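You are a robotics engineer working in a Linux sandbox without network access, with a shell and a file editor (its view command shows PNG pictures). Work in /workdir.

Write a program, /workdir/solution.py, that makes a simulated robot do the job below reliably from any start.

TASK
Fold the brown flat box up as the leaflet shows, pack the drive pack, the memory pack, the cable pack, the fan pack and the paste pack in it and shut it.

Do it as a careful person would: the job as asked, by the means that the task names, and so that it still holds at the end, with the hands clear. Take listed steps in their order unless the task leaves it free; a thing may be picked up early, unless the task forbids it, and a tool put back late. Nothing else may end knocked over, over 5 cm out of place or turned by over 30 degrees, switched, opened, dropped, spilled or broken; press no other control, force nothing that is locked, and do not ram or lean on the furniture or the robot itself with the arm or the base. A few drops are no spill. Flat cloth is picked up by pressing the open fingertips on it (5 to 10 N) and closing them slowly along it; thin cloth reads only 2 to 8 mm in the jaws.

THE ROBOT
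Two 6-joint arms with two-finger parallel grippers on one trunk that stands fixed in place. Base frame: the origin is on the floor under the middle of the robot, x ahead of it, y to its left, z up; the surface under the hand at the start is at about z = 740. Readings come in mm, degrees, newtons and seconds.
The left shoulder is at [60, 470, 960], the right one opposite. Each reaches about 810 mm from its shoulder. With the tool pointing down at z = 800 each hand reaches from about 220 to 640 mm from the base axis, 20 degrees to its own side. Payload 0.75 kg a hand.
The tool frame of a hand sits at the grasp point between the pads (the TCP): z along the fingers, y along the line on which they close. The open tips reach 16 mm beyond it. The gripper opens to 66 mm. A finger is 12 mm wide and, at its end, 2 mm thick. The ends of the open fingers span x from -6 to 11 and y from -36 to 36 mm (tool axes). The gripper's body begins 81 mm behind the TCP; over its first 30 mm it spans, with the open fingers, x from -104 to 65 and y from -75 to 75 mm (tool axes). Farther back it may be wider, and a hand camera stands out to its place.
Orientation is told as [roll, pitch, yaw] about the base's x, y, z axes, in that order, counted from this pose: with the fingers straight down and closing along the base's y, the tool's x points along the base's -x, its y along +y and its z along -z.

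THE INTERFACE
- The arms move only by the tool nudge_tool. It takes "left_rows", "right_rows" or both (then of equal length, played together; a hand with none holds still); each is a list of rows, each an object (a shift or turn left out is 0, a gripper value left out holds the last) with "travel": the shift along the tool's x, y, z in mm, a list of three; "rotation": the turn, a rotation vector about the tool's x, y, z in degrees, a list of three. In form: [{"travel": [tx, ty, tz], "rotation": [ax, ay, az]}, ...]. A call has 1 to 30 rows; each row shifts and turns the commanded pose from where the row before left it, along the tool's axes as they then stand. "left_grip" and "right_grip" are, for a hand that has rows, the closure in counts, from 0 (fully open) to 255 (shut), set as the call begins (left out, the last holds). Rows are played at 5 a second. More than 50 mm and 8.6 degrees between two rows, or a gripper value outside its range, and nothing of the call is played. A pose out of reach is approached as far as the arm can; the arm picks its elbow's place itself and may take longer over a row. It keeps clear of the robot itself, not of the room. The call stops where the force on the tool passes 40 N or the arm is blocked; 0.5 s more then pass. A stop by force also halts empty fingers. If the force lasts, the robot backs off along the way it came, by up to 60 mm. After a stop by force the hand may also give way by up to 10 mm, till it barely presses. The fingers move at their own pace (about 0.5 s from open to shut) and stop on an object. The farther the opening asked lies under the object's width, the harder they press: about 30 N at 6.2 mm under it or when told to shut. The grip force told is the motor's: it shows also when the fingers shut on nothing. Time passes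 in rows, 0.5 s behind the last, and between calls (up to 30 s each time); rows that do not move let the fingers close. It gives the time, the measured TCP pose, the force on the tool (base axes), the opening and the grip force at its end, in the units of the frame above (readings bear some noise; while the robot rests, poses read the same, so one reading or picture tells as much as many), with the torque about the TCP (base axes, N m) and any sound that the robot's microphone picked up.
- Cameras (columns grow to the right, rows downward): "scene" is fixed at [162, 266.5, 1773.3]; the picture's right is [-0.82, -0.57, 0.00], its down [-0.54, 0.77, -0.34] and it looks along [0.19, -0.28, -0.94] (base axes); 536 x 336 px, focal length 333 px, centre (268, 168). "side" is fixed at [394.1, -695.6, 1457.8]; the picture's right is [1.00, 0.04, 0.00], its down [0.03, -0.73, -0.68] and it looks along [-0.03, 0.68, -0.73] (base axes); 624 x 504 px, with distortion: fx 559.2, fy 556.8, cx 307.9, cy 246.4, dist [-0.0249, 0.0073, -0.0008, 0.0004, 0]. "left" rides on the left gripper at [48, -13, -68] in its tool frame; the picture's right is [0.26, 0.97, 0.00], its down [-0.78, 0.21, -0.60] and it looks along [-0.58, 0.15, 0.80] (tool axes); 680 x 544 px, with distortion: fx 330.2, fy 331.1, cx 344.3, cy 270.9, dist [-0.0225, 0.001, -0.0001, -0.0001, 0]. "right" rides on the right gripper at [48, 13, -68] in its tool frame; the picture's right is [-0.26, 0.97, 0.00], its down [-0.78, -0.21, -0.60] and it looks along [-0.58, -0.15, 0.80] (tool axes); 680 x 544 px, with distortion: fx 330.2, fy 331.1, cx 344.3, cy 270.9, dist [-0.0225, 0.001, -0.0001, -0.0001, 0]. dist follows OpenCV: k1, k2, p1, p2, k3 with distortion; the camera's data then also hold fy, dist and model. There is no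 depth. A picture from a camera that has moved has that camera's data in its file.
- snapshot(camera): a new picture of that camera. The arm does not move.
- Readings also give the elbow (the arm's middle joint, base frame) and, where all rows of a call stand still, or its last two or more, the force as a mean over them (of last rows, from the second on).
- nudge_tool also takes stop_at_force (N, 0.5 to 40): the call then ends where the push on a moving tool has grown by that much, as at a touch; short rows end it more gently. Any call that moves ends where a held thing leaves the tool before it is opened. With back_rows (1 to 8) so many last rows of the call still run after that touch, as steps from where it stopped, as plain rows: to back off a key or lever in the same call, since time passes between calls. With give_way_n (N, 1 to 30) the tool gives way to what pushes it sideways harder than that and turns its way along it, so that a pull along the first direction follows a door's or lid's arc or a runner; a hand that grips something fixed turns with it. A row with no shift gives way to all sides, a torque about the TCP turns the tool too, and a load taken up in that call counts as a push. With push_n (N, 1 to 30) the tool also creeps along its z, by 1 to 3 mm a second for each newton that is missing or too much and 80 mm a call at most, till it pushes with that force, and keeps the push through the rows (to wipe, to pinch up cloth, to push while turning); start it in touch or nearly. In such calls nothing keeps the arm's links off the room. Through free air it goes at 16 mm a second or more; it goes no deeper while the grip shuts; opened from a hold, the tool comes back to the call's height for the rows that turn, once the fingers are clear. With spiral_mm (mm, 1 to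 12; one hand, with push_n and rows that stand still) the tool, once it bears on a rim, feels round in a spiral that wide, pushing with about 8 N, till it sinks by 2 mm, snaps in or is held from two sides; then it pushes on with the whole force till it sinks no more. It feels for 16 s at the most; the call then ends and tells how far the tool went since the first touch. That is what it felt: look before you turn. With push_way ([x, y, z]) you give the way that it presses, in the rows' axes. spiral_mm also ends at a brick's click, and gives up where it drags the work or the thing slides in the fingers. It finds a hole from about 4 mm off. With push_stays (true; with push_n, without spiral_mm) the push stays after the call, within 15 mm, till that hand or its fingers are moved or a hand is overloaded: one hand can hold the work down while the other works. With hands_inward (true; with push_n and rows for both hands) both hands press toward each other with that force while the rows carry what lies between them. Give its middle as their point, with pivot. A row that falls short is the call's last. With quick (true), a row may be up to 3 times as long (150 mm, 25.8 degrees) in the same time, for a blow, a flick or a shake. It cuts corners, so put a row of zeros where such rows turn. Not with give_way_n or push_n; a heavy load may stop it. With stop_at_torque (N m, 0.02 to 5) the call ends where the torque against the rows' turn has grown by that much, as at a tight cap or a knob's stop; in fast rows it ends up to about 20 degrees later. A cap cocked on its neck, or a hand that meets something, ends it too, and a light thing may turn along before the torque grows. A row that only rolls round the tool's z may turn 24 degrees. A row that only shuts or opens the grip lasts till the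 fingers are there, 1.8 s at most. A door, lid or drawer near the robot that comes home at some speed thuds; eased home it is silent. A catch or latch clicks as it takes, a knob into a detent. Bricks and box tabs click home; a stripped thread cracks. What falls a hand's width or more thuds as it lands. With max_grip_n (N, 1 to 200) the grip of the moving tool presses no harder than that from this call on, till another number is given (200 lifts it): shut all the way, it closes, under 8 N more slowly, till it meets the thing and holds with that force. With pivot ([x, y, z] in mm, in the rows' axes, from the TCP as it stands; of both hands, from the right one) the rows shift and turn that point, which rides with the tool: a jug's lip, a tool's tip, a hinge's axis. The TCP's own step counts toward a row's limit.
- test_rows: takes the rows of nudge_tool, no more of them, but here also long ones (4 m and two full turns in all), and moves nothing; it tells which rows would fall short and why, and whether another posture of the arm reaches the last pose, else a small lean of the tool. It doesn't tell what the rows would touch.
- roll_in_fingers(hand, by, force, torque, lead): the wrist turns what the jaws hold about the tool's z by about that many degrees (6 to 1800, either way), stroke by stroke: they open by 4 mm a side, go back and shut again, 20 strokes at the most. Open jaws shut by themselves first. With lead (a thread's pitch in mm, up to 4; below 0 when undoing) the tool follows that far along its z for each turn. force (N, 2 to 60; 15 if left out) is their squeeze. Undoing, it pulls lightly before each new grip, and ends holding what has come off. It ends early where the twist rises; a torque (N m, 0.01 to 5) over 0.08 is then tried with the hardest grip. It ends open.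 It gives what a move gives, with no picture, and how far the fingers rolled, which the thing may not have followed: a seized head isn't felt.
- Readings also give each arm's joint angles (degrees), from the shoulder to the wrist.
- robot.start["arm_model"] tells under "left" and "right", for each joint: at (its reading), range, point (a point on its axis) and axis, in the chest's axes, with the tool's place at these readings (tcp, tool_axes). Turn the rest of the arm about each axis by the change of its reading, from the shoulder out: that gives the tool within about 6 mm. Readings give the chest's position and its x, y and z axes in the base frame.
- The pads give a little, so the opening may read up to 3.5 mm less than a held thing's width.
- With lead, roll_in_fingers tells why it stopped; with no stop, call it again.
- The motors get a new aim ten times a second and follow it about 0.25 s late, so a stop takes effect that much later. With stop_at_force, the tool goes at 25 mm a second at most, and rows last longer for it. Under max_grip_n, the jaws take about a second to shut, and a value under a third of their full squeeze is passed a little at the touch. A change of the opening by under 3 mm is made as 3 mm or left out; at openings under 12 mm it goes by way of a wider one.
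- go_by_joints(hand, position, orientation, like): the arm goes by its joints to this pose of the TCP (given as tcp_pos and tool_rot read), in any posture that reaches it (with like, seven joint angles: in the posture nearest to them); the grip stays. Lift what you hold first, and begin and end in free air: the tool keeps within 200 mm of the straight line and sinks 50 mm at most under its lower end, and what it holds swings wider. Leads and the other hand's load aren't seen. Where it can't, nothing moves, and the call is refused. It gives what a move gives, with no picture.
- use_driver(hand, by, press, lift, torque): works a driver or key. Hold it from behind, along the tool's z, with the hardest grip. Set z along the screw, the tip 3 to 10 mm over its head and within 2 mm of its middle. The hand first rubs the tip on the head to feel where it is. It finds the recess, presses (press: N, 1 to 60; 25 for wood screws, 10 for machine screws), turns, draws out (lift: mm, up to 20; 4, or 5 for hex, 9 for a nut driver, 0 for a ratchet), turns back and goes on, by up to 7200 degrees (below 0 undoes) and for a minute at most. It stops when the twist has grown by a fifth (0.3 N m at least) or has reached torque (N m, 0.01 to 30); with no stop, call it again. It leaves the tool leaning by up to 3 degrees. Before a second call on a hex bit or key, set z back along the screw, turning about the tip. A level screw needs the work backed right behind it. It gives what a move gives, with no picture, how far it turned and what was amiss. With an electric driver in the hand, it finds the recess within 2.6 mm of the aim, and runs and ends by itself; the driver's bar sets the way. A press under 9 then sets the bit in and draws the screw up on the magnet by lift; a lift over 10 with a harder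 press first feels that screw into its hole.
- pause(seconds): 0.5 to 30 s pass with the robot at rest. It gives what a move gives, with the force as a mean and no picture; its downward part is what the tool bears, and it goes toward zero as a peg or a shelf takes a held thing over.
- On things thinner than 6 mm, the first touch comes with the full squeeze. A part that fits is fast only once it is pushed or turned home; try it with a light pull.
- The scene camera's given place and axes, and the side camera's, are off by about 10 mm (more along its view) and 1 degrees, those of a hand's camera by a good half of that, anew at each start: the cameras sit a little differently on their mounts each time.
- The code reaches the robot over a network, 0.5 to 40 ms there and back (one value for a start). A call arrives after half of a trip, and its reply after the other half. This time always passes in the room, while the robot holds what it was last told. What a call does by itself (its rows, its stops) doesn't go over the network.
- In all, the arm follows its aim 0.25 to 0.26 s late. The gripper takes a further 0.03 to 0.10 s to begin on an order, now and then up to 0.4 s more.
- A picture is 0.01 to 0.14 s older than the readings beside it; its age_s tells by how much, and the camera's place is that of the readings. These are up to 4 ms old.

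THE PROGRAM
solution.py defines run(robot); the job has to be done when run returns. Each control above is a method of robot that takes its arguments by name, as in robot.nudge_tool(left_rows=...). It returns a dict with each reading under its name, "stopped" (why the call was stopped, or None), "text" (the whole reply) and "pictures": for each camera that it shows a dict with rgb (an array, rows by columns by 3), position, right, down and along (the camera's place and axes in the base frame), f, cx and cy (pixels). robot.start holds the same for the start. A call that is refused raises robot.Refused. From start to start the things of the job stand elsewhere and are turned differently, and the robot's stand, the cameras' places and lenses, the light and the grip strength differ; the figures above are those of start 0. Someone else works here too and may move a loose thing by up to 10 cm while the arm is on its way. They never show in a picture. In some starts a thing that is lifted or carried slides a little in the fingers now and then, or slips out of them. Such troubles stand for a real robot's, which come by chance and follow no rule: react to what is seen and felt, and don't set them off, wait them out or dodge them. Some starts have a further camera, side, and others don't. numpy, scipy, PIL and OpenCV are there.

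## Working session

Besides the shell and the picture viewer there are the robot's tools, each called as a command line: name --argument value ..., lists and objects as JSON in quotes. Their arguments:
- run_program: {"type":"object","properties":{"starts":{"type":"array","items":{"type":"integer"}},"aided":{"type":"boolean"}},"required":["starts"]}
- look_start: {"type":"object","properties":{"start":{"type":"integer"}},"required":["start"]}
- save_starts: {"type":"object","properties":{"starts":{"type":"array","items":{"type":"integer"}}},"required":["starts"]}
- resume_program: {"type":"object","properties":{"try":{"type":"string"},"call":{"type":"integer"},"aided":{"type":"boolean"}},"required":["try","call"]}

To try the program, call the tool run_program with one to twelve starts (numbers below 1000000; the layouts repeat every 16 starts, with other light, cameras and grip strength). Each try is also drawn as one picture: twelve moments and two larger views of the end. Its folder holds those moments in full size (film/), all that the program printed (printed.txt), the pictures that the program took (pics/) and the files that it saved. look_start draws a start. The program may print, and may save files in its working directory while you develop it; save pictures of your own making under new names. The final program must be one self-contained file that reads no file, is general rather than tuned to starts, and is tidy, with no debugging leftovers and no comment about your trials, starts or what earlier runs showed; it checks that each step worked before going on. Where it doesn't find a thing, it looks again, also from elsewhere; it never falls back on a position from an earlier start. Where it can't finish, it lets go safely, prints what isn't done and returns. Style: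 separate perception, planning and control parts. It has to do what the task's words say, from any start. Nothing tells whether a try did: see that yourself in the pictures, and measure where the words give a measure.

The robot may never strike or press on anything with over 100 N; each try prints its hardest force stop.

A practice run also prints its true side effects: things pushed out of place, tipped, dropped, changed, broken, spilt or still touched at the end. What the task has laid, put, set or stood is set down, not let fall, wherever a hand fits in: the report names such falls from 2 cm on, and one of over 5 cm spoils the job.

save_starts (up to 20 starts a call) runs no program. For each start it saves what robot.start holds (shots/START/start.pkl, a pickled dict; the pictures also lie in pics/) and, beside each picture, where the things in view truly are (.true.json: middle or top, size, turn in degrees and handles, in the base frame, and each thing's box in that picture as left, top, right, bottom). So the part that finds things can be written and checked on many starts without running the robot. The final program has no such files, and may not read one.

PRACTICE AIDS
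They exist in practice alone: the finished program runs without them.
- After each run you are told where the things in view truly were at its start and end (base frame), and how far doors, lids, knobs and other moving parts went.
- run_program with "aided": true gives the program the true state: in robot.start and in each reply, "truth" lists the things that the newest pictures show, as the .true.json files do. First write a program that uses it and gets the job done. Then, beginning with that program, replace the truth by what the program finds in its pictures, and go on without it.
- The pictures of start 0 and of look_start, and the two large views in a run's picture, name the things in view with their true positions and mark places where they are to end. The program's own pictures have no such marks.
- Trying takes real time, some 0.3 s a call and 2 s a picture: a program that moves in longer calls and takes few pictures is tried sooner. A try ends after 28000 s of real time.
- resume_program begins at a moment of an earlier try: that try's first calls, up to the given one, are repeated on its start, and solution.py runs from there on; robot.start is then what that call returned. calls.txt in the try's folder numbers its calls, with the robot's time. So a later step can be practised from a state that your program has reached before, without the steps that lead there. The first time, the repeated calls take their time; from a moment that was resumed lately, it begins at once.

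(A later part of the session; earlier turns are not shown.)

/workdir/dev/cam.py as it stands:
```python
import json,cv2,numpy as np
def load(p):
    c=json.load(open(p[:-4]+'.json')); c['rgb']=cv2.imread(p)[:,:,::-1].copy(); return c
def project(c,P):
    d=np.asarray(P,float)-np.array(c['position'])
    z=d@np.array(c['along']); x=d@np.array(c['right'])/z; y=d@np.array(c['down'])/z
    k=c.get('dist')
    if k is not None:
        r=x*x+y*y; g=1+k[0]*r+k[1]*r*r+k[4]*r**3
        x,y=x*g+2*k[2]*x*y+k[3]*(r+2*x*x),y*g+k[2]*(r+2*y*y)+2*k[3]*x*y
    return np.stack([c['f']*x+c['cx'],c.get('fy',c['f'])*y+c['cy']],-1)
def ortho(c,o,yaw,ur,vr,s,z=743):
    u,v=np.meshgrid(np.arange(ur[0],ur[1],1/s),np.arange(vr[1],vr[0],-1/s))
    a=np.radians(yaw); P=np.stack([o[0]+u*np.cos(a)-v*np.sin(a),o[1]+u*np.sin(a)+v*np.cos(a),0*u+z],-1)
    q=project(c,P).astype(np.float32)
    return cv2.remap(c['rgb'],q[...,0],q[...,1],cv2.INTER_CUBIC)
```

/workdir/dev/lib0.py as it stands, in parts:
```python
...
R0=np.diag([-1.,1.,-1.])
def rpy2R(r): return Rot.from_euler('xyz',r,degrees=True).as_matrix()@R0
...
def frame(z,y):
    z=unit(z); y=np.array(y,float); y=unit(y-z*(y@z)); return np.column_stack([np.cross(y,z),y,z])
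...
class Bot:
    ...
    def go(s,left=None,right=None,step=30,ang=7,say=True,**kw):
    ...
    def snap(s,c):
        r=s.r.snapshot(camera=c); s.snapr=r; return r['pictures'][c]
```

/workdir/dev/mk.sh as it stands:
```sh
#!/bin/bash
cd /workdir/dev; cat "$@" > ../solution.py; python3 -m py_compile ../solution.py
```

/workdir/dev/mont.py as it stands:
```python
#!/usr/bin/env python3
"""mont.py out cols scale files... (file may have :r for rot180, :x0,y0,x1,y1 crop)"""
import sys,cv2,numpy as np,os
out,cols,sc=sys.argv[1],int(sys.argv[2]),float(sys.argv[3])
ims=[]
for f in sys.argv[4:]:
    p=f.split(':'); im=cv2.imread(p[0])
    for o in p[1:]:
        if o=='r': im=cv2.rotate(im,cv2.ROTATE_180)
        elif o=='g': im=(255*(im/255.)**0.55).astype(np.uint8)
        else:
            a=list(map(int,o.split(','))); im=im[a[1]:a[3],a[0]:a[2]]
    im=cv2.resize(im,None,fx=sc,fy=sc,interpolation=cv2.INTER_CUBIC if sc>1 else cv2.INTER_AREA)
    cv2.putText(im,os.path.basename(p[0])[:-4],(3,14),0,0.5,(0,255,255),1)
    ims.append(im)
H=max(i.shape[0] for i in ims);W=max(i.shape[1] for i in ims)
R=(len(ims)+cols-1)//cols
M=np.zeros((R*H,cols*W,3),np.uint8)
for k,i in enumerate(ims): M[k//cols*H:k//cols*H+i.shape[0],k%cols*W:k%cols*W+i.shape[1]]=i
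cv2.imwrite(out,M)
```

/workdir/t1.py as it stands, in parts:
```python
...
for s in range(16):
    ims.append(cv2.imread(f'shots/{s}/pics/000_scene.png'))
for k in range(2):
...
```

View /workdir/v/a.png

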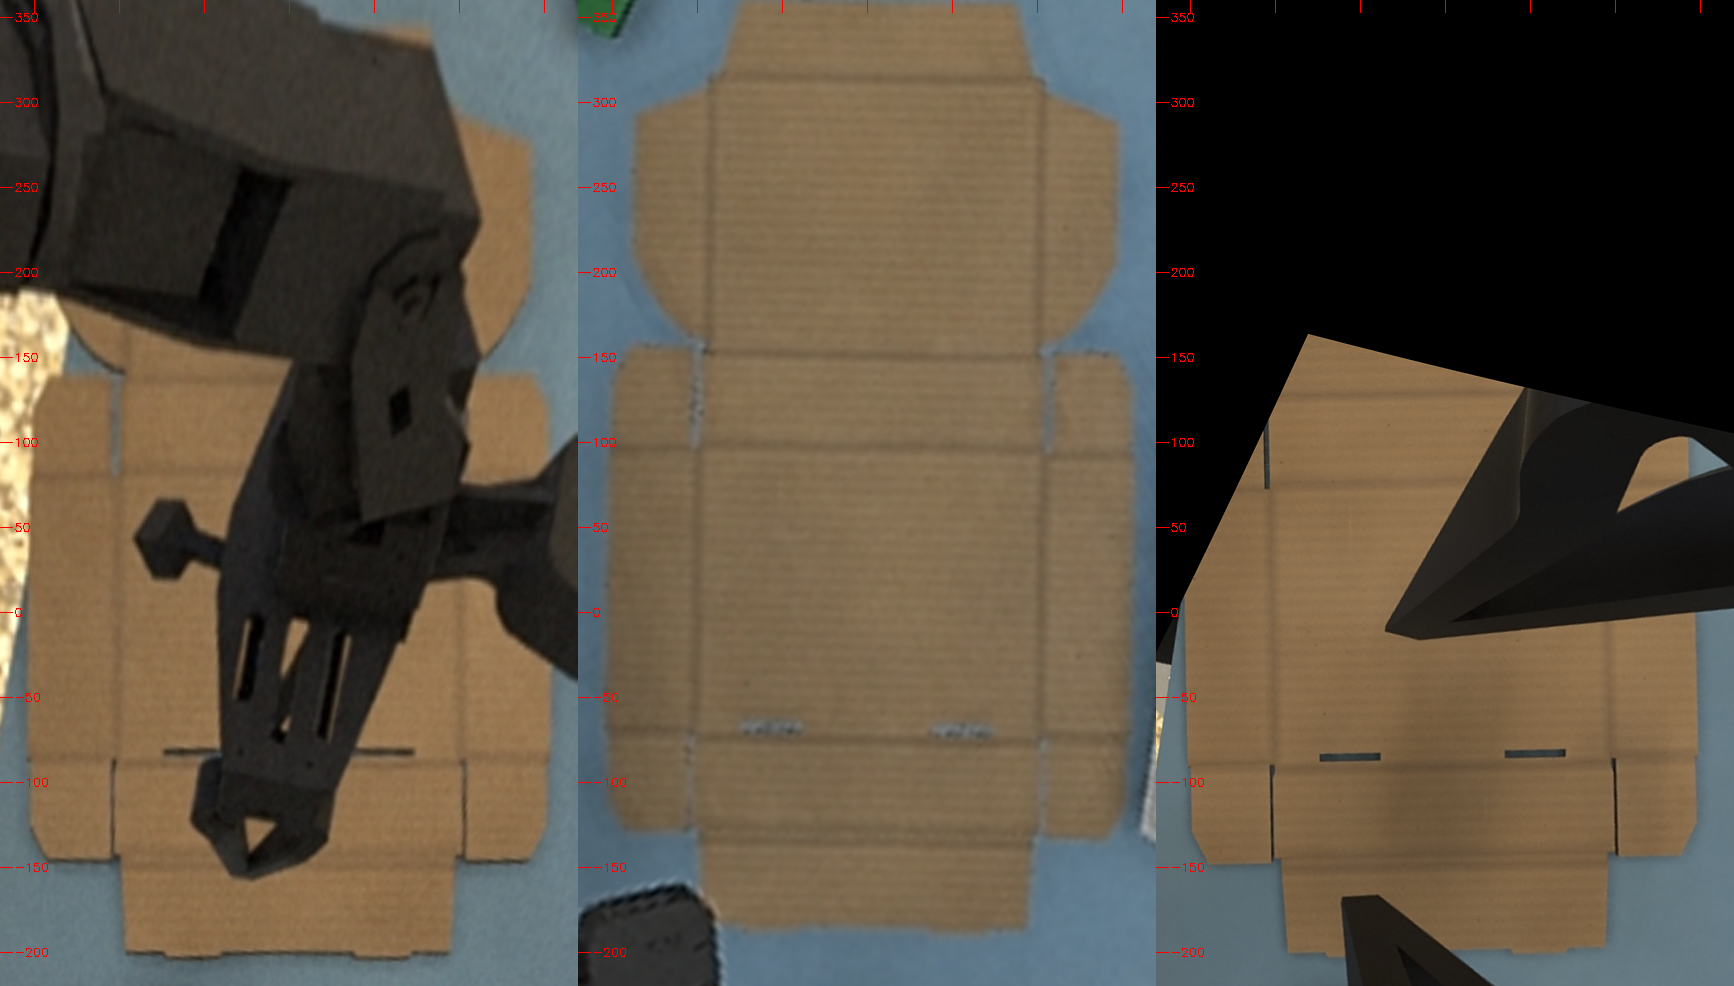

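View /workdir/v/b.png

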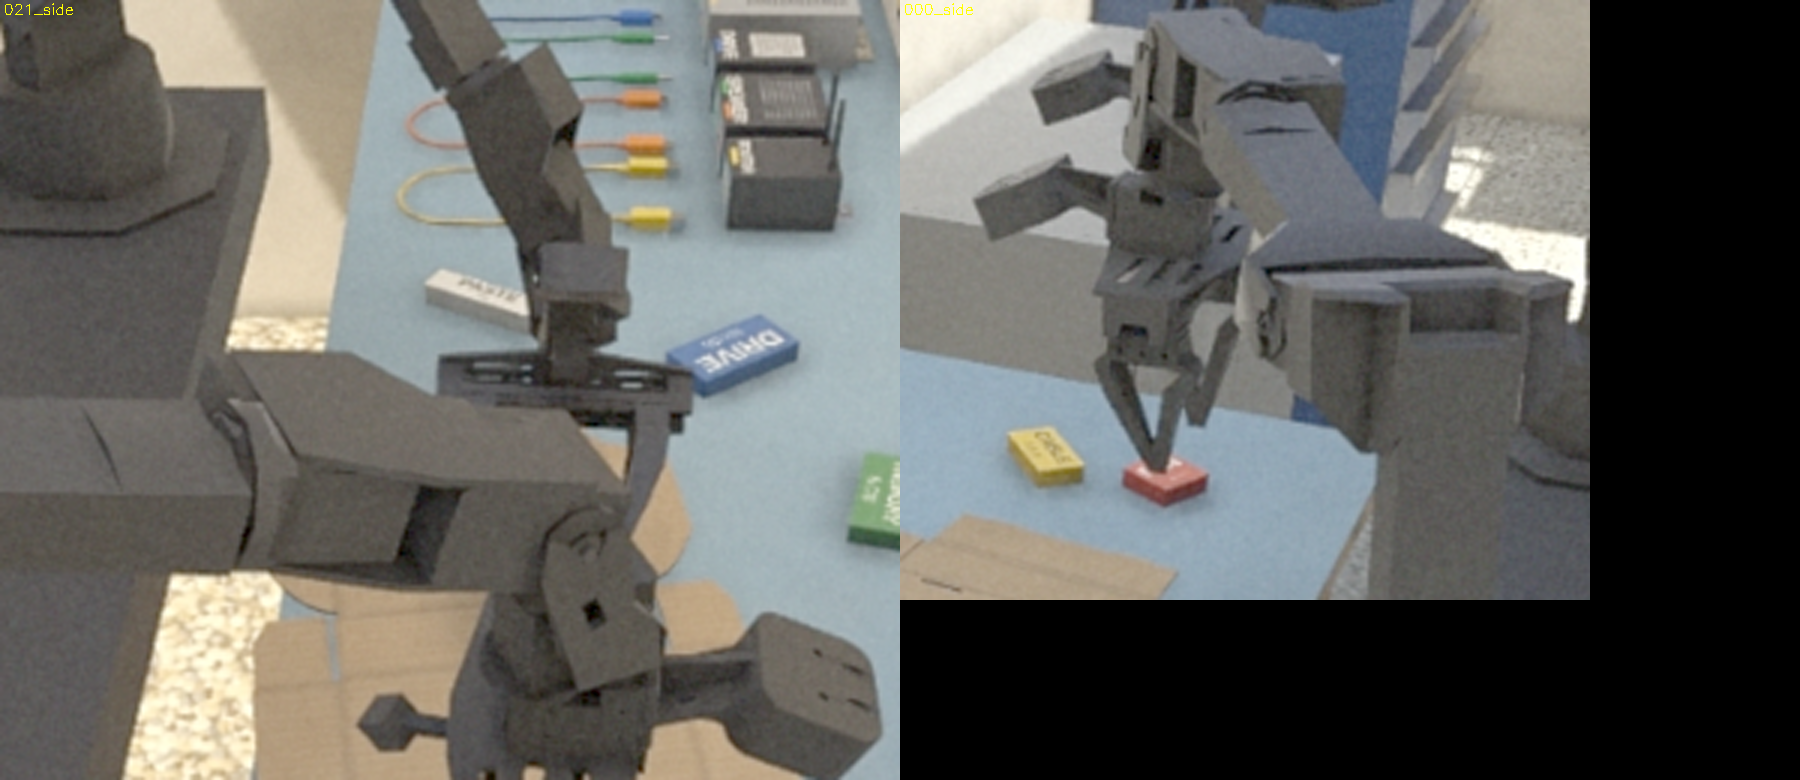

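```bash
cd /workdir/dev && cat >> lib0.py <<'E'
SH={'brown flat box ':'','left ':'L','right ':'R','front ':'f','back ':'b','lid wing':'wing','lid flap':'flap',' ':''}
def short(n):
    for a,c in SH.items(): n=n.replace(a,c)
    return n
def truth(b,cam=None,say=True):
    if cam: b.snap(cam); r=b.snapr
    else: r=b.last
    T={t['name']:t for t in r['truth']}
    if say:
        x=T.get('brown flat box')
        print('   T',(x['centre'],x['yaw'],x['tilt']) if x else None,' '.join(f"{short(n)}={t['now']:.0f}" for n,t in sorted(T.items()) if 'now' in t))
    return T
class BoxF:
    def __init__(s,c,yaw):
        s.o=np.array([c[0],c[1],740.]); s.R=Rot.from_euler('z',yaw,degrees=True).as_matrix()
    def __call__(s,tip,z,y,off=(0,0,16)):
        R=s.R@frame(z,y); return (s.o+s.R@np.array(tip,float)-R@np.array(off,float),R)
def boxf(T): t=T['brown flat box']; return BoxF(t['centre'],t['yaw'])
def sd(a): return math.sin(math.radians(a))
def cd(a): return math.cos(math.radians(a))
E
cat > e2.py <<'E'
def run(robot):
    b=Bot(robot); B=boxf(truth(b))
    zl=[0.1,-0.45,-1]
    b.go(left=B([-30,120,80],zl,[-1,0,0]),right=B([-100,-30,160],[sd(35),0,-cd(35)],[-1,0,0]),left_grip=255)
    b.go(left=B([-30,120,15],zl,[-1,0,0]))
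    for z in (5,0,-5,-10): b.go(left=B([-30,120,z],zl,[-1,0,0]),step=5)
    truth(b,'scene')
    def S(u,h,t): return B([u,-20,h],[sd(t),0,-cd(t)],[-1,0,0],(0,33,16))
    b.go(right=S(-166,30,35))
    for z in (10,4,0,-3): b.go(right=S(-166,z,35),step=5)
    b.snap('right')
    for u in (-160,-155,-150,-145): b.go(right=S(u,-2,35),step=3); truth(b)
    b.snap('right')
    for u,h in ((-145,3),(-145,8),(-143,14),(-140,20)): b.go(right=S(u,h,35),step=3); truth(b)
    truth(b,'right'); b.snap('side')
E
./mk.sh lib0.py e2.py
```

```text
(no output)
```

run_program --starts '[0]' --aided true

```text
start 0: the program ran to its end; ended at 21 s after 24 calls; force stops 0; side effects: flat box back is still touched; picture: runs/003_start0/film.png
truly, at the start (base frame, mm): brown flat box middle [399.0, -46.0, 741.0], turned 10.0 degrees; drive pack middle [545.0, 363.0, 748.0], turned 126.0 degrees; brown flat box inside top [399.0, -44.0, 743.0], turned 10.0 degrees; memory pack middle [636.0, 197.0, 748.0], turned 166.0 degrees; cable pack middle [371.0, -332.0, 749.0], turned -174.0 degrees; fan pack middle [598.0, -342.0, 749.0], turned 22.0 degrees; paste pack middle [362.0, 427.0, 749.0], turned -118.0 degrees; brown flat box lid middle [362.0, 172.0, 741.0], turned to 0.0 degrees (shut 90.0, open 0.0); brown flat box back wall middle [380.0, 66.0, 741.0], turned to -0.0 degrees (shut 90.0, open 0.0); brown flat box left lid wing middle [245.0, 156.0, 741.0], turned to 0.0 degrees (shut 90.0, open 0.0); brown flat box left back ear middle [254.0, 44.0, 741.0], turned to 0.0 degrees (shut 90.0, open 0.0); brown flat box lid flap middle [344.0, 274.0, 741.0], turned to 0.0 degrees (shut 90.0, open 0.0); brown flat box right lid wing middle [477.0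, 195.0, 741.0], turned to 0.0 degrees (shut 90.0, open 0.0); brown flat box left side middle [273.0, -67.0, 741.0], turned to 0.0 degrees (shut 90.0, open 0.0); brown flat box right back ear middle [506.0, 87.0, 741.0], turned to 0.0 degrees (shut 90.0, open 0.0); brown flat box left front ear middle [292.0, -178.0, 741.0], turned to -0.0 degrees (shut 90.0, open 0.0)
truly, at the end (base frame, mm): brown flat box middle [401.0, -49.0, 741.0], turned 10.0 degrees; drive pack middle [545.0, 363.0, 748.0], turned 126.0 degrees; brown flat box inside top [401.0, -47.0, 743.0], turned 10.0 degrees; memory pack middle [636.0, 197.0, 748.0], turned 166.0 degrees; cable pack middle [371.0, -332.0, 749.0], turned -174.0 degrees; fan pack middle [598.0, -342.0, 749.0], turned 22.0 degrees; paste pack middle [362.0, 427.0, 749.0], turned -118.0 degrees; brown flat box back wall middle [382.0, 63.0, 741.0], turned to -0.0 degrees (shut 90.0, open 0.0); brown flat box left side middle [275.0, -71.0, 742.0], turned to 0.0 degrees (shut 90.0, open 0.0); brown flat box lid middle [364.0, 169.0, 742.0], turned to 0.1 degrees (shut 90.0, open 0.0); brown flat box left back ear middle [256.0, 40.0, 742.0], turned to 0.0 degrees (shut 90.0, open 0.0); brown flat box left front ear middle [294.0, -181.0, 742.0], turned to -0.0 degrees (shut 90.0, open 0.0); brown flat box left lid wing middle [247.0, 153.0, 742.0], turned to 0.0 degrees (shut 90.0, open 0.0); brown flat box right back ear middle [508.0, 84.0, 742.0], turned to 0.0 degrees (shut 90.0, open 0.0); brown flat box right lid wing middle [479.0, 192.0, 742.0], turned to 0.0 degrees (shut 90.0, open 0.0); brown flat box front wall middle [420.0, -161.0, 742.0], turned to -0.0 degrees (shut 90.0, open 0.0)
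truly, parts that move: brown flat box lid turns from 90 (shut) to 0 (open) degrees: 0 at the start, 0 to 0.1 on the way, 0.1 at the end; brown flat box back wall turns from 90 (shut) to 0 (open) degrees: -0 at the start, -0 to -0 on the way, -0 at the end; brown flat box left lid wing turns from 90 (shut) to 0 (open) degrees: 0 at the start, 0 to 0 on the way, 0 at the end; brown flat box left back ear turns from 90 (shut) to 0 (open) degrees: 0 at the start, 0 to 0 on the way, 0 at the end; brown flat box lid flap turns from 90 (shut) to 0 (open) degrees: 0 at the start, 0 to 0 on the way, -0 at the end; brown flat box right lid wing turns from 90 (shut) to 0 (open) degrees: 0 at the start, 0 to 0 on the way, 0 at the end; brown flat box left side turns from 90 (shut) to 0 (open) degrees: 0 at the start, 0 to 0 on the way, 0 at the end; brown flat box right back ear turns from 90 (shut) to 0 (open) degrees: 0 at the start, 0 to 0 on the way, 0 at the end
, 3.7, 47.7] rerr [0.8, -0.6, -0.4] F [0.6, 1.3, 2.0] w 66.0 q [76.0, 24.0, 0.0, 115.4, -57.1, 39.3, 21.9]
t=12.3 right p [264.3, -87.7, 819.7] err [7.7, 3.7, 50.7] rerr [0.8, -0.6, -0.4] F [0.4, 2.4, 3.8] w 66.0 q [76.0, 24.0, 0.0, 115.4, -57.1, 39.3, 21.9]
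t=13.5 right p [267.5, -89.5, 818.6] err [5.0, 0.9, 48.6] rerr [0.5, -0.5, -0.3] F [-1.3, -1.9, 2.5] w 66.0 q [75.5, 24.2, 0.0, 115.4, -57.1, 39.1, 21.3]
   T ([401.0, -49.0, 741.0], 10.0, 0) bwall=-0 fwall=-0 Lbear=0 Lfear=-0 Lwing=0 Lside=0 lid=0 Rbear=0 Rwing=0
t=14.4 right p [271.7, -90.6, 817.4] err [4.3, -1.1, 47.4] rerr [0.2, -0.5, -0.2] F [-2.4, -6.7, 2.4] w 66.0 q [74.8, 24.4, 0.0, 115.2, -57.1, 38.8, 20.5]
   T ([401.0, -49.0, 741.0], 10.0, 0) bwall=-0 fwall=-0 Lbear=0 Lfear=-0 Lwing=0 Lside=0 lid=0 Rbear=0 Rwing=0
t=15.4 right p [275.7, -89.3, 817.6] err [3.4, -0.7, 47.6] rerr [0.2, -0.5, -0.1] F [-3.2, -6.2, 3.2] w 66.0 q [74.3, 24.7, 0.0, 114.7, -57.1, 38.6, 19.8]
   T ([401.0, -49.0, 741.0], 10.0, 0) bwall=-0 fwall=-0 Lbear=0 Lfear=-0 Lwing=0 Lside=0 lid=0 Rbear=0 Rwing=0
t=16.3 right p [280.3, -88.2, 817.5] err [3.0, -0.4, 47.5] rerr [0.2, -0.5, -0.1] F [-2.6, -6.4, 3.4] w 66.0 q [73.7, 25.0, 0.0, 114.1, -57.0, 38.4, 19.2]
   T ([401.0, -49.0, 741.0], 10.0, 0) bwall=-0 fwall=-0 Lbear=0 Lfear=-0 Lwing=0 Lside=0 lid=0 Rbear=0 Rwing=0
t=17.3 right p [281.1, -90.0, 816.8] err [3.8, -2.2, 41.8] rerr [-0.3, -0.2, -0.1] F [-0.1, -3.8, -2.4] w 66.0 q [73.4, 25.0, 0.0, 114.1, -56.3, 38.5, 18.1]
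   T ([401.0, -49.0, 741.0], 10.0, 0) bwall=-0 fwall=-0 Lbear=0 Lfear=-0 Lwing=0 Lside=0 lid=0 Rbear=0 Rwing=0
t=18.2 right p [280.7, -90.9, 816.8] err [3.4, -3.1, 36.8] rerr [-0.9, 0.0, -0.1] F [0.4, -0.5, -5.2] w 66.0 q [73.4, 25.0, 0.0, 113.9, -55.4, 39.0, 16.9]
   T ([401.0, -49.0, 741.0], 10.0, 0) bwall=-0 fwall=-0 Lbear=0 Lfear=-0 Lwing=0 Lside=0 lid=0 Rbear=0 Rwing=0
t=19.4 right p [282.5, -90.1, 822.9] err [3.3, -2.7, 36.9] rerr [-0.9, 0.0, -0.0] F [0.3, -0.5, -4.8] w 66.0 q [73.2, 24.2, 0.0, 113.6, -54.4, 39.4, 15.4]
   T ([401.0, -49.0, 741.0], 10.0, 0) bwall=-0 fwall=-0 Lbear=0 Lfear=-0 Lwing=0 Lside=0 lid=0 Rbear=0 Rwing=0
t=20.5 right p [285.5, -89.8, 828.5] err [3.3, -2.9, 36.5] rerr [-1.0, 0.0, -0.0] F [-0.2, -1.3, -5.3] w 66.0 q [72.8, 23.6, 0.0, 113.1, -53.4, 39.8, 13.7]
   T ([401.0, -49.0, 741.0], 10.0, 0) bwall=-0 fwall=-0 Lbear=0 Lfear=-0 Lwing=0 Lside=0 lid=0 Rbear=0 Rwing=0
   T ([401.0, -49.0, 741.0], 10.0, 0) bwall=-0 fwall=-0 Lbear=0 Lfear=-0 Lwing=0 Lside=0 lid=0 Rbear=0 Rwing=0
```

```bash
cd /workdir/runs/003_start0; grep -v '   T' printed.txt | head -14; ls pics | grep png; ../../dev/mont.py /workdir/v/a.png 2 1 pics/024_side.png:g pics/023_right.png:g
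```

```text
t=3.8 left p [348.1, 72.1, 840.0] err [2.0, -1.1, 5.5] rerr [-0.4, -0.5, -0.2] F [1.4, -2.1, 2.9] w 0.0 q [51.4, 23.9, 0.0, 105.3, 14.5, 27.1, 140.6]
t=3.8 right p [298.1, -94.3, 908.9] err [1.4, 0.2, -4.2] rerr [-0.4, 0.0, -0.7] F [3.4, 8.7, -2.2] w 66.0 q [70.8, 13.7, 0.0, 109.6, -43.3, 47.7, -1.3]
t=4.9 left p [348.5, 71.0, 775.9] err [2.4, -2.2, 6.4] rerr [-0.6, -0.6, -0.1] F [0.8, -1.1, 3.1] w 0.0 q [51.4, 32.4, 0.0, 106.3, 22.2, 17.8, 132.6]
t=5.8 left p [348.6, 71.2, 765.2] err [2.5, -2.0, 5.7] rerr [-0.6, -0.5, 0.1] F [1.2, -0.8, 3.0] w 0.0 q [51.5, 33.9, 0.0, 106.3, 24.0, 16.4, 130.9]
t=6.6 left p [348.1, 71.8, 759.9] err [2.0, -1.4, 5.4] rerr [-0.4, -0.3, 0.1] F [-0.1, 1.7, 3.4] w 0.0 q [51.4, 34.6, 0.0, 106.3, 24.7, 16.0, 130.1]
t=7.3 left p [348.6, 71.0, 758.2] err [2.5, -2.2, 8.7] rerr [-0.7, -0.6, 0.1] F [-2.4, 4.0, 8.5] w 0.0 q [51.4, 34.9, 0.0, 106.3, 25.7, 15.4, 129.1]
t=8.0 left p [349.5, 69.6, 757.9] err [3.4, -3.6, 13.4] rerr [-1.2, -0.9, -0.0] F [-5.7, 9.1, 18.4] w 0.0 q [51.4, 35.1, 0.0, 106.3, 27.4, 14.7, 127.4]
t=9.4 right p [264.2, -87.8, 819.7] err [7.6, 3.6, 17.7] rerr [0.8, -0.6, -0.5] F [0.2, 1.8, 2.7] w 66.0 q [76.0, 24.0, 0.0, 115.4, -57.0, 39.3, 21.9]
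t=10.2 right p [264.3, -87.7, 819.7] err [7.7, 3.7, 37.7] rerr [0.8, -0.6, -0.4] F [1.1, 1.9, 2.9] w 66.0 q [76.0, 24.0, 0.0, 115.4, -57.1, 39.3, 21.9]
t=10.9 right p [264.3, -87.7, 819.7] err [7.7, 3.7, 43.7] rerr [0.8, -0.6, -0.4] F [0.0, 1.1, 3.9] w 66.0 q [76.0, 24.0, 0.0, 115.4, -57.1, 39.3, 21.9]
t=11.6 right p [264.3, -87.7, 819.7] err [7.7, 3.7, 47.7] rerr [0.8, -0.6, -0.4] F [0.6, 1.3, 2.0] w 66.0 q [76.0, 24.0, 0.0, 115.4, -57.1, 39.3, 21.9]
t=12.3 right p [264.3, -87.7, 819.7] err [7.7, 3.7, 50.7] rerr [0.8, -0.6, -0.4] F [0.4, 2.4, 3.8] w 66.0 q [76.0, 24.0, 0.0, 115.4, -57.1, 39.3, 21.9]
t=13.5 right p [267.5, -89.5, 818.6] err [5.0, 0.9, 48.6] rerr [0.5, -0.5, -0.3] F [-1.3, -1.9, 2.5] w 66.0 q [75.5, 24.2, 0.0, 115.4, -57.1, 39.1, 21.3]
t=14.4 right p [271.7, -90.6, 817.4] err [4.3, -1.1, 47.4] rerr [0.2, -0.5, -0.2] F [-2.4, -6.7, 2.4] w 66.0 q [74.8, 24.4, 0.0, 115.2, -57.1, 38.8, 20.5]
000_left.png
000_right.png
000_scene.png
000_side.png
008_scene.png
014_right.png
020_right.png
026_right.png
027_side.png[ WARN:0@0.009] global loadsave.cpp:275 findDecoder imread_('pics/024_side.png'): can't open/read file: check file path/integrity
Traceback (most recent call last):
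  File "/workdir/runs/003_start0/../../dev/mont.py", line 10, in <module>
    elif o=='g': im=(255*(im/255.)**0.55).astype(np.uint8)
                          ~~^~~~~
TypeError: unsupported operand type(s) for /: 'NoneType' and 'float'
```

View /workdir/v/a.png

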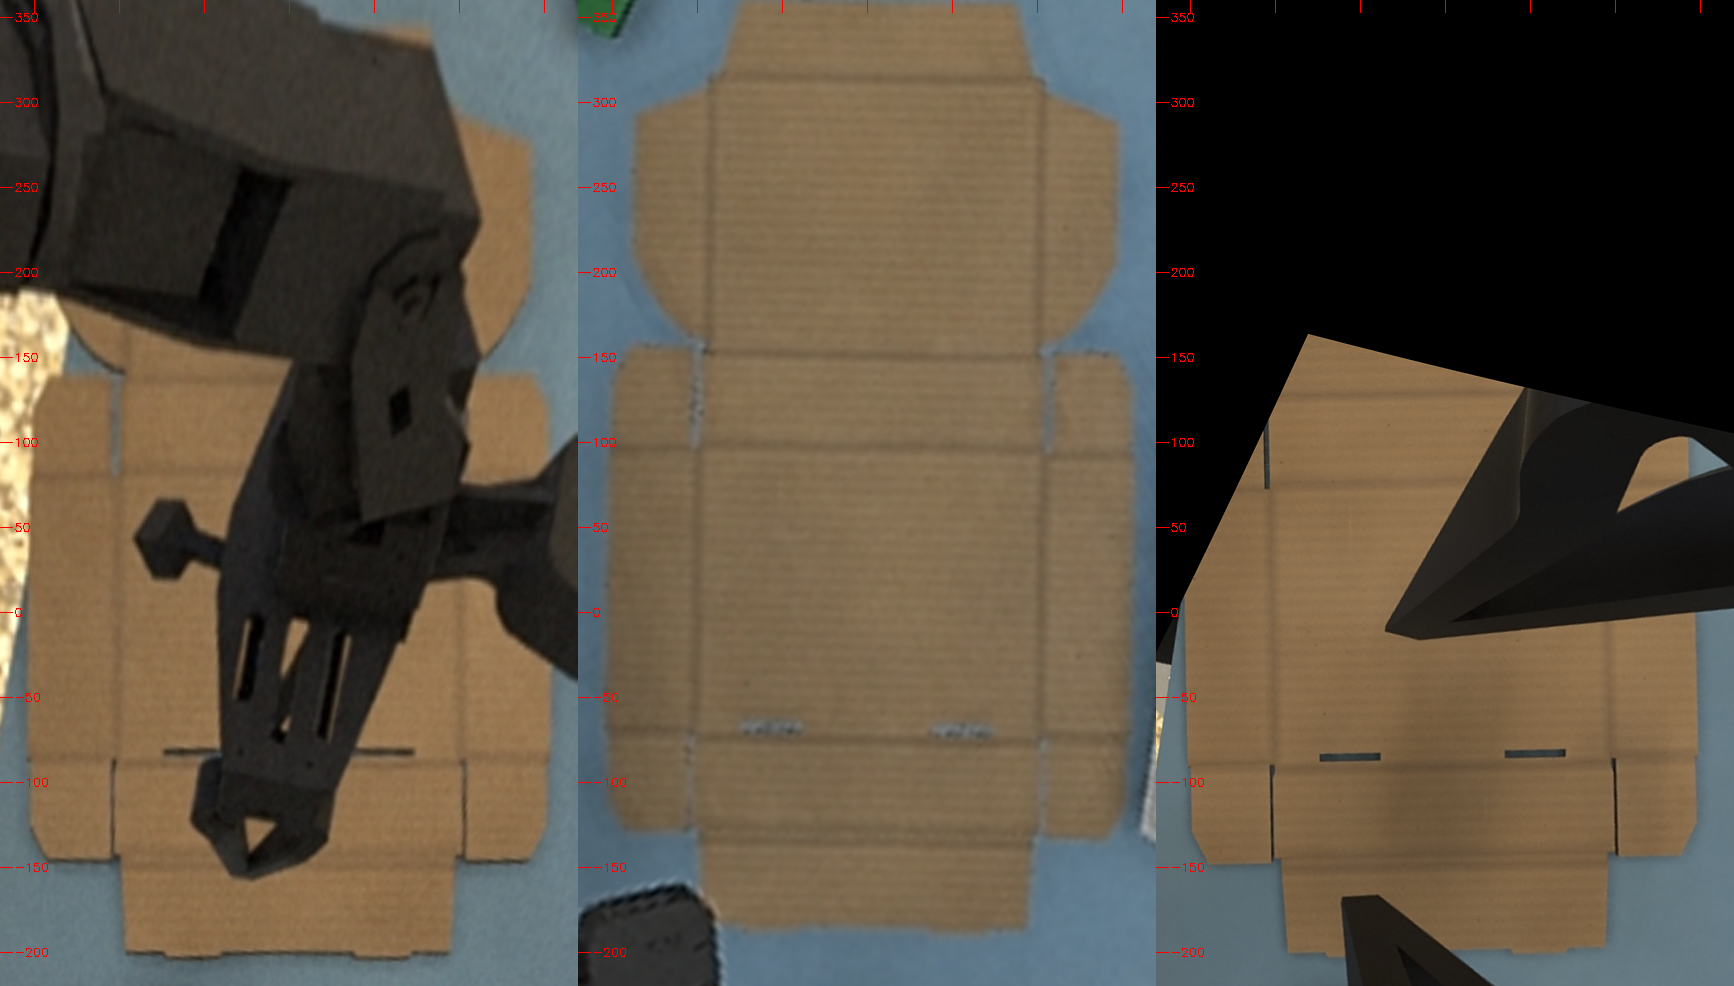

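```bash
cd /workdir; cat > t4.py <<'E'
import sys; sys.path.insert(0,'dev')
from cam import *
out=[]
for s in range(16):
    c=load(f'shots/{s}/pics/000_scene.png')
    im=ortho(c,(0,0),-90,(-700,700),(100,900),0.33,740)[:,:,::-1].copy()
    for x in range(200,900,100):
        y=int((900-x)*.33); cv2.line(im,(0,y),(im.shape[1],y),(0,0,255) if x in(200,600) else (90,90,90),1)
    cv2.line(im,(231,0),(231,264),(90,90,90),1)
    cv2.putText(im,str(s),(3,14),0,.5,(0,255,255))
    out.append(im)
cv2.imwrite('v/a.png',np.vstack([np.hstack(out[i*4:i*4+4]) for i in range(4)]))
out=[]
for s,cn in ((0,'side'),(1,'side'),(4,'scene'),(3,'side')):
    c=load(f'shots/{s}/pics/000_{cn}.png')
    im=ortho(c,(0,0),-90,(-700,700),(-100,300),0.6,833)[:,:,::-1].copy()
    im=(255*(im/255.)**.5).astype(np.uint8)
    for x in range(0,300,50):
        y=int((300-x)*.6); cv2.line(im,(0,y),(30,y),(0,0,255),1); cv2.line(im,(400,y),(430,y),(0,0,255),1); cv2.putText(im,str(x),(32,y+4),0,.4,(0,0,255))
    out.append(im)
cv2.imwrite('v/b.png',np.vstack([np.hstack(out[:2]),np.hstack(out[2:])]))
E
python3 t4.py
```

```text
(no output)
```

View /workdir/v/a.png

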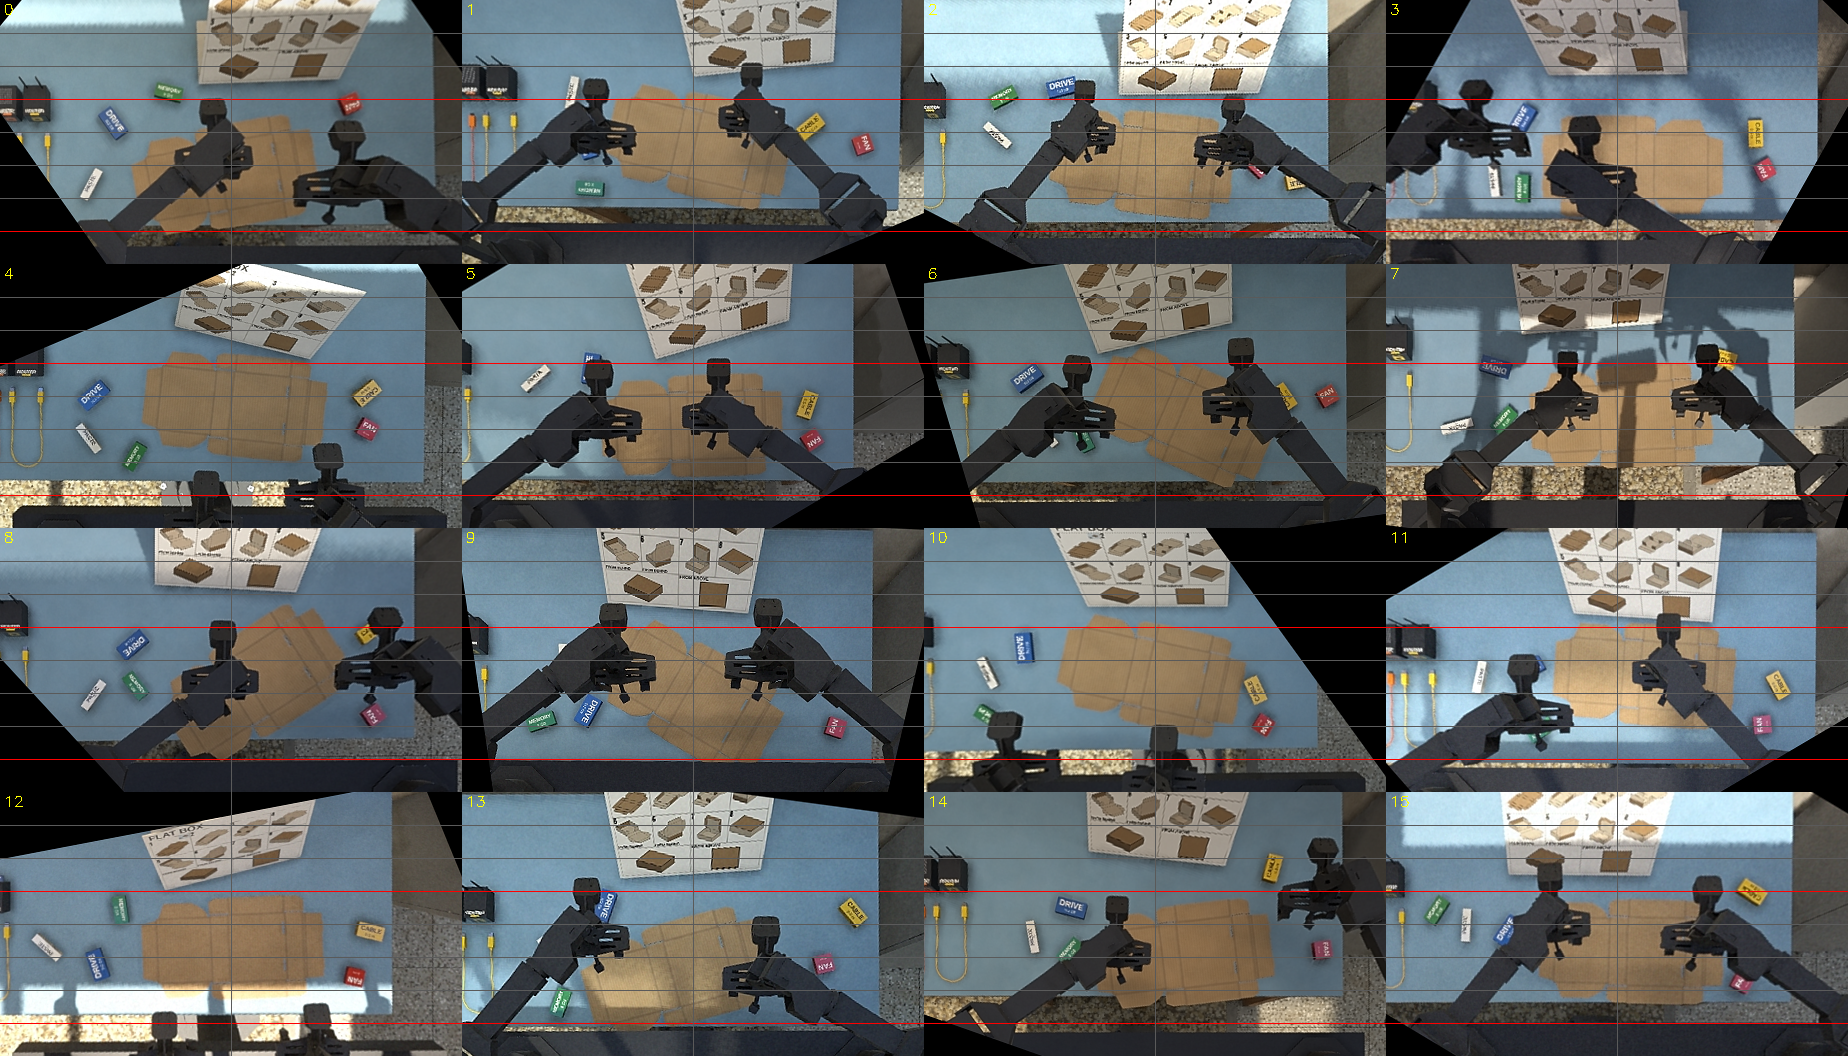

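View /workdir/v/b.png

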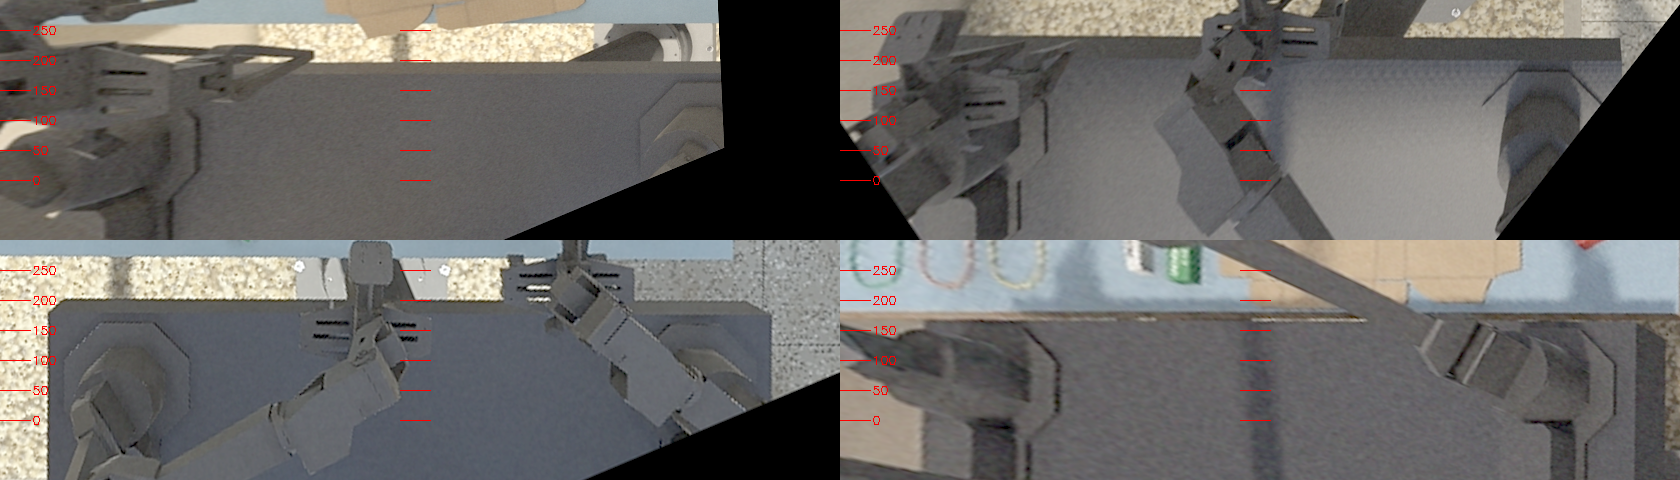

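```bash
cd /workdir/dev && cat >> lib0.py <<'E'
CAMP={'left':np.array([48.,-13,-68]),'right':np.array([48.,13,-68])}
CAMR={'left':np.array([[0.26,0.97,0],[-0.78,0.21,-0.6],[-0.58,0.15,0.8]]).T,'right':np.array([[-0.26,0.97,0],[-0.78,-0.21,-0.6],[-0.58,-0.15,0.8]]).T}
for h in CAMR: CAMR[h]=Rot.from_matrix(CAMR[h]).as_matrix()
def campose(h,pos,along,down):
    R=frame(along,down)@CAMR[h].T
    return (np.array(pos,float)-R@CAMP[h],R)
E
cat > e3.py <<'E'
def run(robot):
    b=Bot(robot)
    b.go(left=([380,120,880],R0),right=campose('right',[380,-110,930],[0,1,0],[0,0,1]))
    b.snap('right')
    b.go(left=b.cmd['left'],left_grip=255); b.snap('right')
    b.go(left=([380,120,880],rpy2R([0,0,-90]))); b.snap('right')
    b.go(left=b.cmd['left'],left_grip=0); b.snap('right')
    b.go(left=([380,120,880],rpy2R([0,0,-179]))); b.snap('right')
E
./mk.sh lib0.py e3.py
```

```text
(no output)
```

run_program --starts '[0]' --aided true

```text
start 0: the program ran to its end; ended at 13 s after 10 calls; force stops 0; side effects: none; picture: runs/004_start0/film.png
truly, at the start (base frame, mm): brown flat box middle [399.0, -46.0, 741.0], turned 10.0 degrees; drive pack middle [545.0, 363.0, 748.0], turned 126.0 degrees; brown flat box inside top [399.0, -44.0, 743.0], turned 10.0 degrees; memory pack middle [636.0, 197.0, 748.0], turned 166.0 degrees; cable pack middle [371.0, -332.0, 749.0], turned -174.0 degrees; fan pack middle [598.0, -342.0, 749.0], turned 22.0 degrees; paste pack middle [362.0, 427.0, 749.0], turned -118.0 degrees; brown flat box lid middle [362.0, 172.0, 741.0], turned to 0.0 degrees (shut 90.0, open 0.0); brown flat box back wall middle [380.0, 66.0, 741.0], turned to -0.0 degrees (shut 90.0, open 0.0); brown flat box left lid wing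 middle [245.0, 156.0, 741.0], turned to 0.0 degrees (shut 90.0, open 0.0); brown flat box left back ear middle [254.0, 44.0, 741.0], turned to 0.0 degrees (shut 90.0, open 0.0); brown flat box lid flap middle [344.0, 274.0, 741.0], turned to 0.0 degrees (shut 90.0, open 0.0); brown flat box right lid wing middle [477.0, 195.0, 741.0], turned to 0.0 degrees (shut 90.0, open 0.0); brown flat box left side middle [273.0, -67.0, 741.0], turned to 0.0 degrees (shut 90.0, open 0.0); brown flat box right back ear middle [506.0, 87.0, 741.0], turned to 0.0 degrees (shut 90.0, open 0.0); brown flat box left front ear middle [292.0, -178.0, 741.0], turned to -0.0 degrees (shut 90.0, open 0.0)
truly, at the end (base frame, mm): brown flat box middle [399.0, -46.0, 741.0], turned 10.0 degrees; drive pack middle [545.0, 363.0, 748.0], turned 126.0 degrees; brown flat box inside top [399.0, -44.0, 743.0], turned 10.0 degrees; memory pack middle [636.0, 197.0, 748.0], turned 166.0 degrees; cable pack middle [371.0, -332.0, 749.0], turned -174.0 degrees; fan pack middle [598.0, -342.0, 749.0], turned 22.0 degrees; paste pack middle [362.0, 427.0, 749.0], turned -118.0 degrees; brown flat box lid middle [362.0, 172.0, 741.0], turned to 0.0 degrees (shut 90.0, open 0.0); brown flat box back wall middle [380.0, 66.0, 741.0], turned to -0.0 degrees (shut 90.0, open 0.0); brown flat box right lid wing middle [477.0, 195.0, 741.0], turned to 0.0 degrees (shut 90.0, open 0.0); brown flat box right back ear middle [506.0, 87.0, 741.0], turned to 0.0 degrees (shut 90.0, open 0.0); brown flat box left lid wing middle [245.0, 156.0, 741.0], turned to 0.0 degrees (shut 90.0, open 0.0); brown flat box lid flap middle [344.0, 274.0, 741.0], turned to 0.0 degrees (shut 90.0, open 0.0); brown flat box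 left back ear middle [254.0, 44.0, 741.0], turned to 0.0 degrees (shut 90.0, open 0.0); brown flat box left side middle [273.0, -67.0, 741.0], turned to 0.0 degrees (shut 90.0, open 0.0); brown flat box front wall middle [418.0, -158.0, 741.0], turned to -0.0 degrees (shut 90.0, open 0.0)
truly, parts that move: brown flat box lid turns from 90 (shut) to 0 (open) degrees: 0 at the start, 0 to 0 on the way, 0 at the end; brown flat box back wall turns from 90 (shut) to 0 (open) degrees: -0 at the start, -0 to -0 on the way, -0 at the end; brown flat box left lid wing turns from 90 (shut) to 0 (open) degrees: 0 at the start, 0 to 0 on the way, 0 at the end; brown flat box left back ear turns from 90 (shut) to 0 (open) degrees: 0 at the start, 0 to 0 on the way, 0 at the end; brown flat box lid flap turns from 90 (shut) to 0 (open) degrees: 0 at the start, 0 to 0 on the way, 0 at the end; brown flat box right lid wing turns from 90 (shut) to 0 (open) degrees: 0 at the start, 0 to 0 on the way, 0 at the end; brown flat box left side turns from 90 (shut) to 0 (open) degrees: 0 at the start, 0 to 0 on the way, 0 at the end; brown flat box right back ear turns from 90 (shut) to 0 (open) degrees: 0 at the start, 0 to 0 on the way, 0 at the end
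t=4.2 left p [378.9, 117.5, 884.5] err [-1.1, -2.5, 4.5] rerr [-0.3, -0.4, -0.1] F [-1.0, -0.1, 3.1] w 66.0 q [47.9, 28.4, 0.0, 83.3, -0.1, 67.8, 47.8]
t=4.2 right p [377.5, -26.2, 930.3] err [-2.9, -0.4, 1.1] rerr [0.3, 0.0, -0.0] F [-5.9, -4.8, 0.6] w 66.0 q [41.8, 23.3, 0.0, 99.6, 70.9, 39.3, -114.4]
t=5.3 left p [379.3, 117.0, 884.0] err [-0.7, -3.0, 4.0] rerr [-0.4, -0.6, -0.2] F [-0.4, -0.2, 2.3] w 0.0 q [47.9, 28.4, 0.0, 83.4, -0.1, 67.5, 47.7]
t=8.5 left p [380.2, 118.1, 883.6] err [0.2, -1.9, 3.6] rerr [-0.4, -0.4, -0.2] F [1.8, -3.0, 2.9] w 0.0 q [47.7, 28.5, 0.0, 83.4, -0.1, 67.5, -42.5]
t=9.7 left p [379.6, 119.0, 883.3] err [-0.4, -1.0, 3.3] rerr [-0.2, -0.2, -0.2] F [-4.1, 4.1, -0.7] w 65.8 q [47.7, 28.5, 0.0, 83.5, 0.0, 67.7, -42.5]
t=12.9 left p [380.0, 118.6, 883.2] err [0.0, -1.4, 3.2] rerr [-0.4, -0.2, -0.0] F [-1.3, 1.0, 1.0] w 65.8 q [47.7, 28.5, 0.0, 83.5, 0.0, 67.5, -131.4]
```

```bash
cd /workdir; cat > t5.py <<'E'
import sys; sys.path.insert(0,'dev')
from cam import *
out=[]
for n in (2,4,6,8):
    c=load(f'runs/004_start0/pics/{n:03d}_right.png')
    s=2.2
    x,z=np.meshgrid(np.arange(-120,90,1/s),np.arange(200,-40,-1/s))
    P=np.stack([380-x,118+0*x,884+z],-1); q=project(c,P).astype(np.float32)
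    im=cv2.remap(c['rgb'],q[...,0],q[...,1],cv2.INTER_CUBIC)[:,:,::-1]
    im=(255*(im/255.)**.5).astype(np.uint8)
    for a in range(-100,90,20):
        for b in range(-20,200,20): cv2.circle(im,(int((a+120)*s),int((200-b)*s)),1+(a==0 and b==0)*2,(0,0,255),-1)
    out.append(im)
cv2.imwrite('v/a.png',np.hstack(out))
E
python3 t5.py
```

```text
Traceback (most recent call last):
  File "/workdir/t5.py", line 5, in <module>
    c=load(f'runs/004_start0/pics/{n:03d}_right.png')
  File "/workdir/dev/cam.py", line 3, in load
    c=json.load(open(p[:-4]+'.json')); c['rgb']=cv2.imread(p)[:,:,::-1].copy(); return c
                ~~~~^^^^^^^^^^^^^^^^
FileNotFoundError: [Errno 2] No such file or directory: 'runs/004_start0/pics/004_right.json'
```

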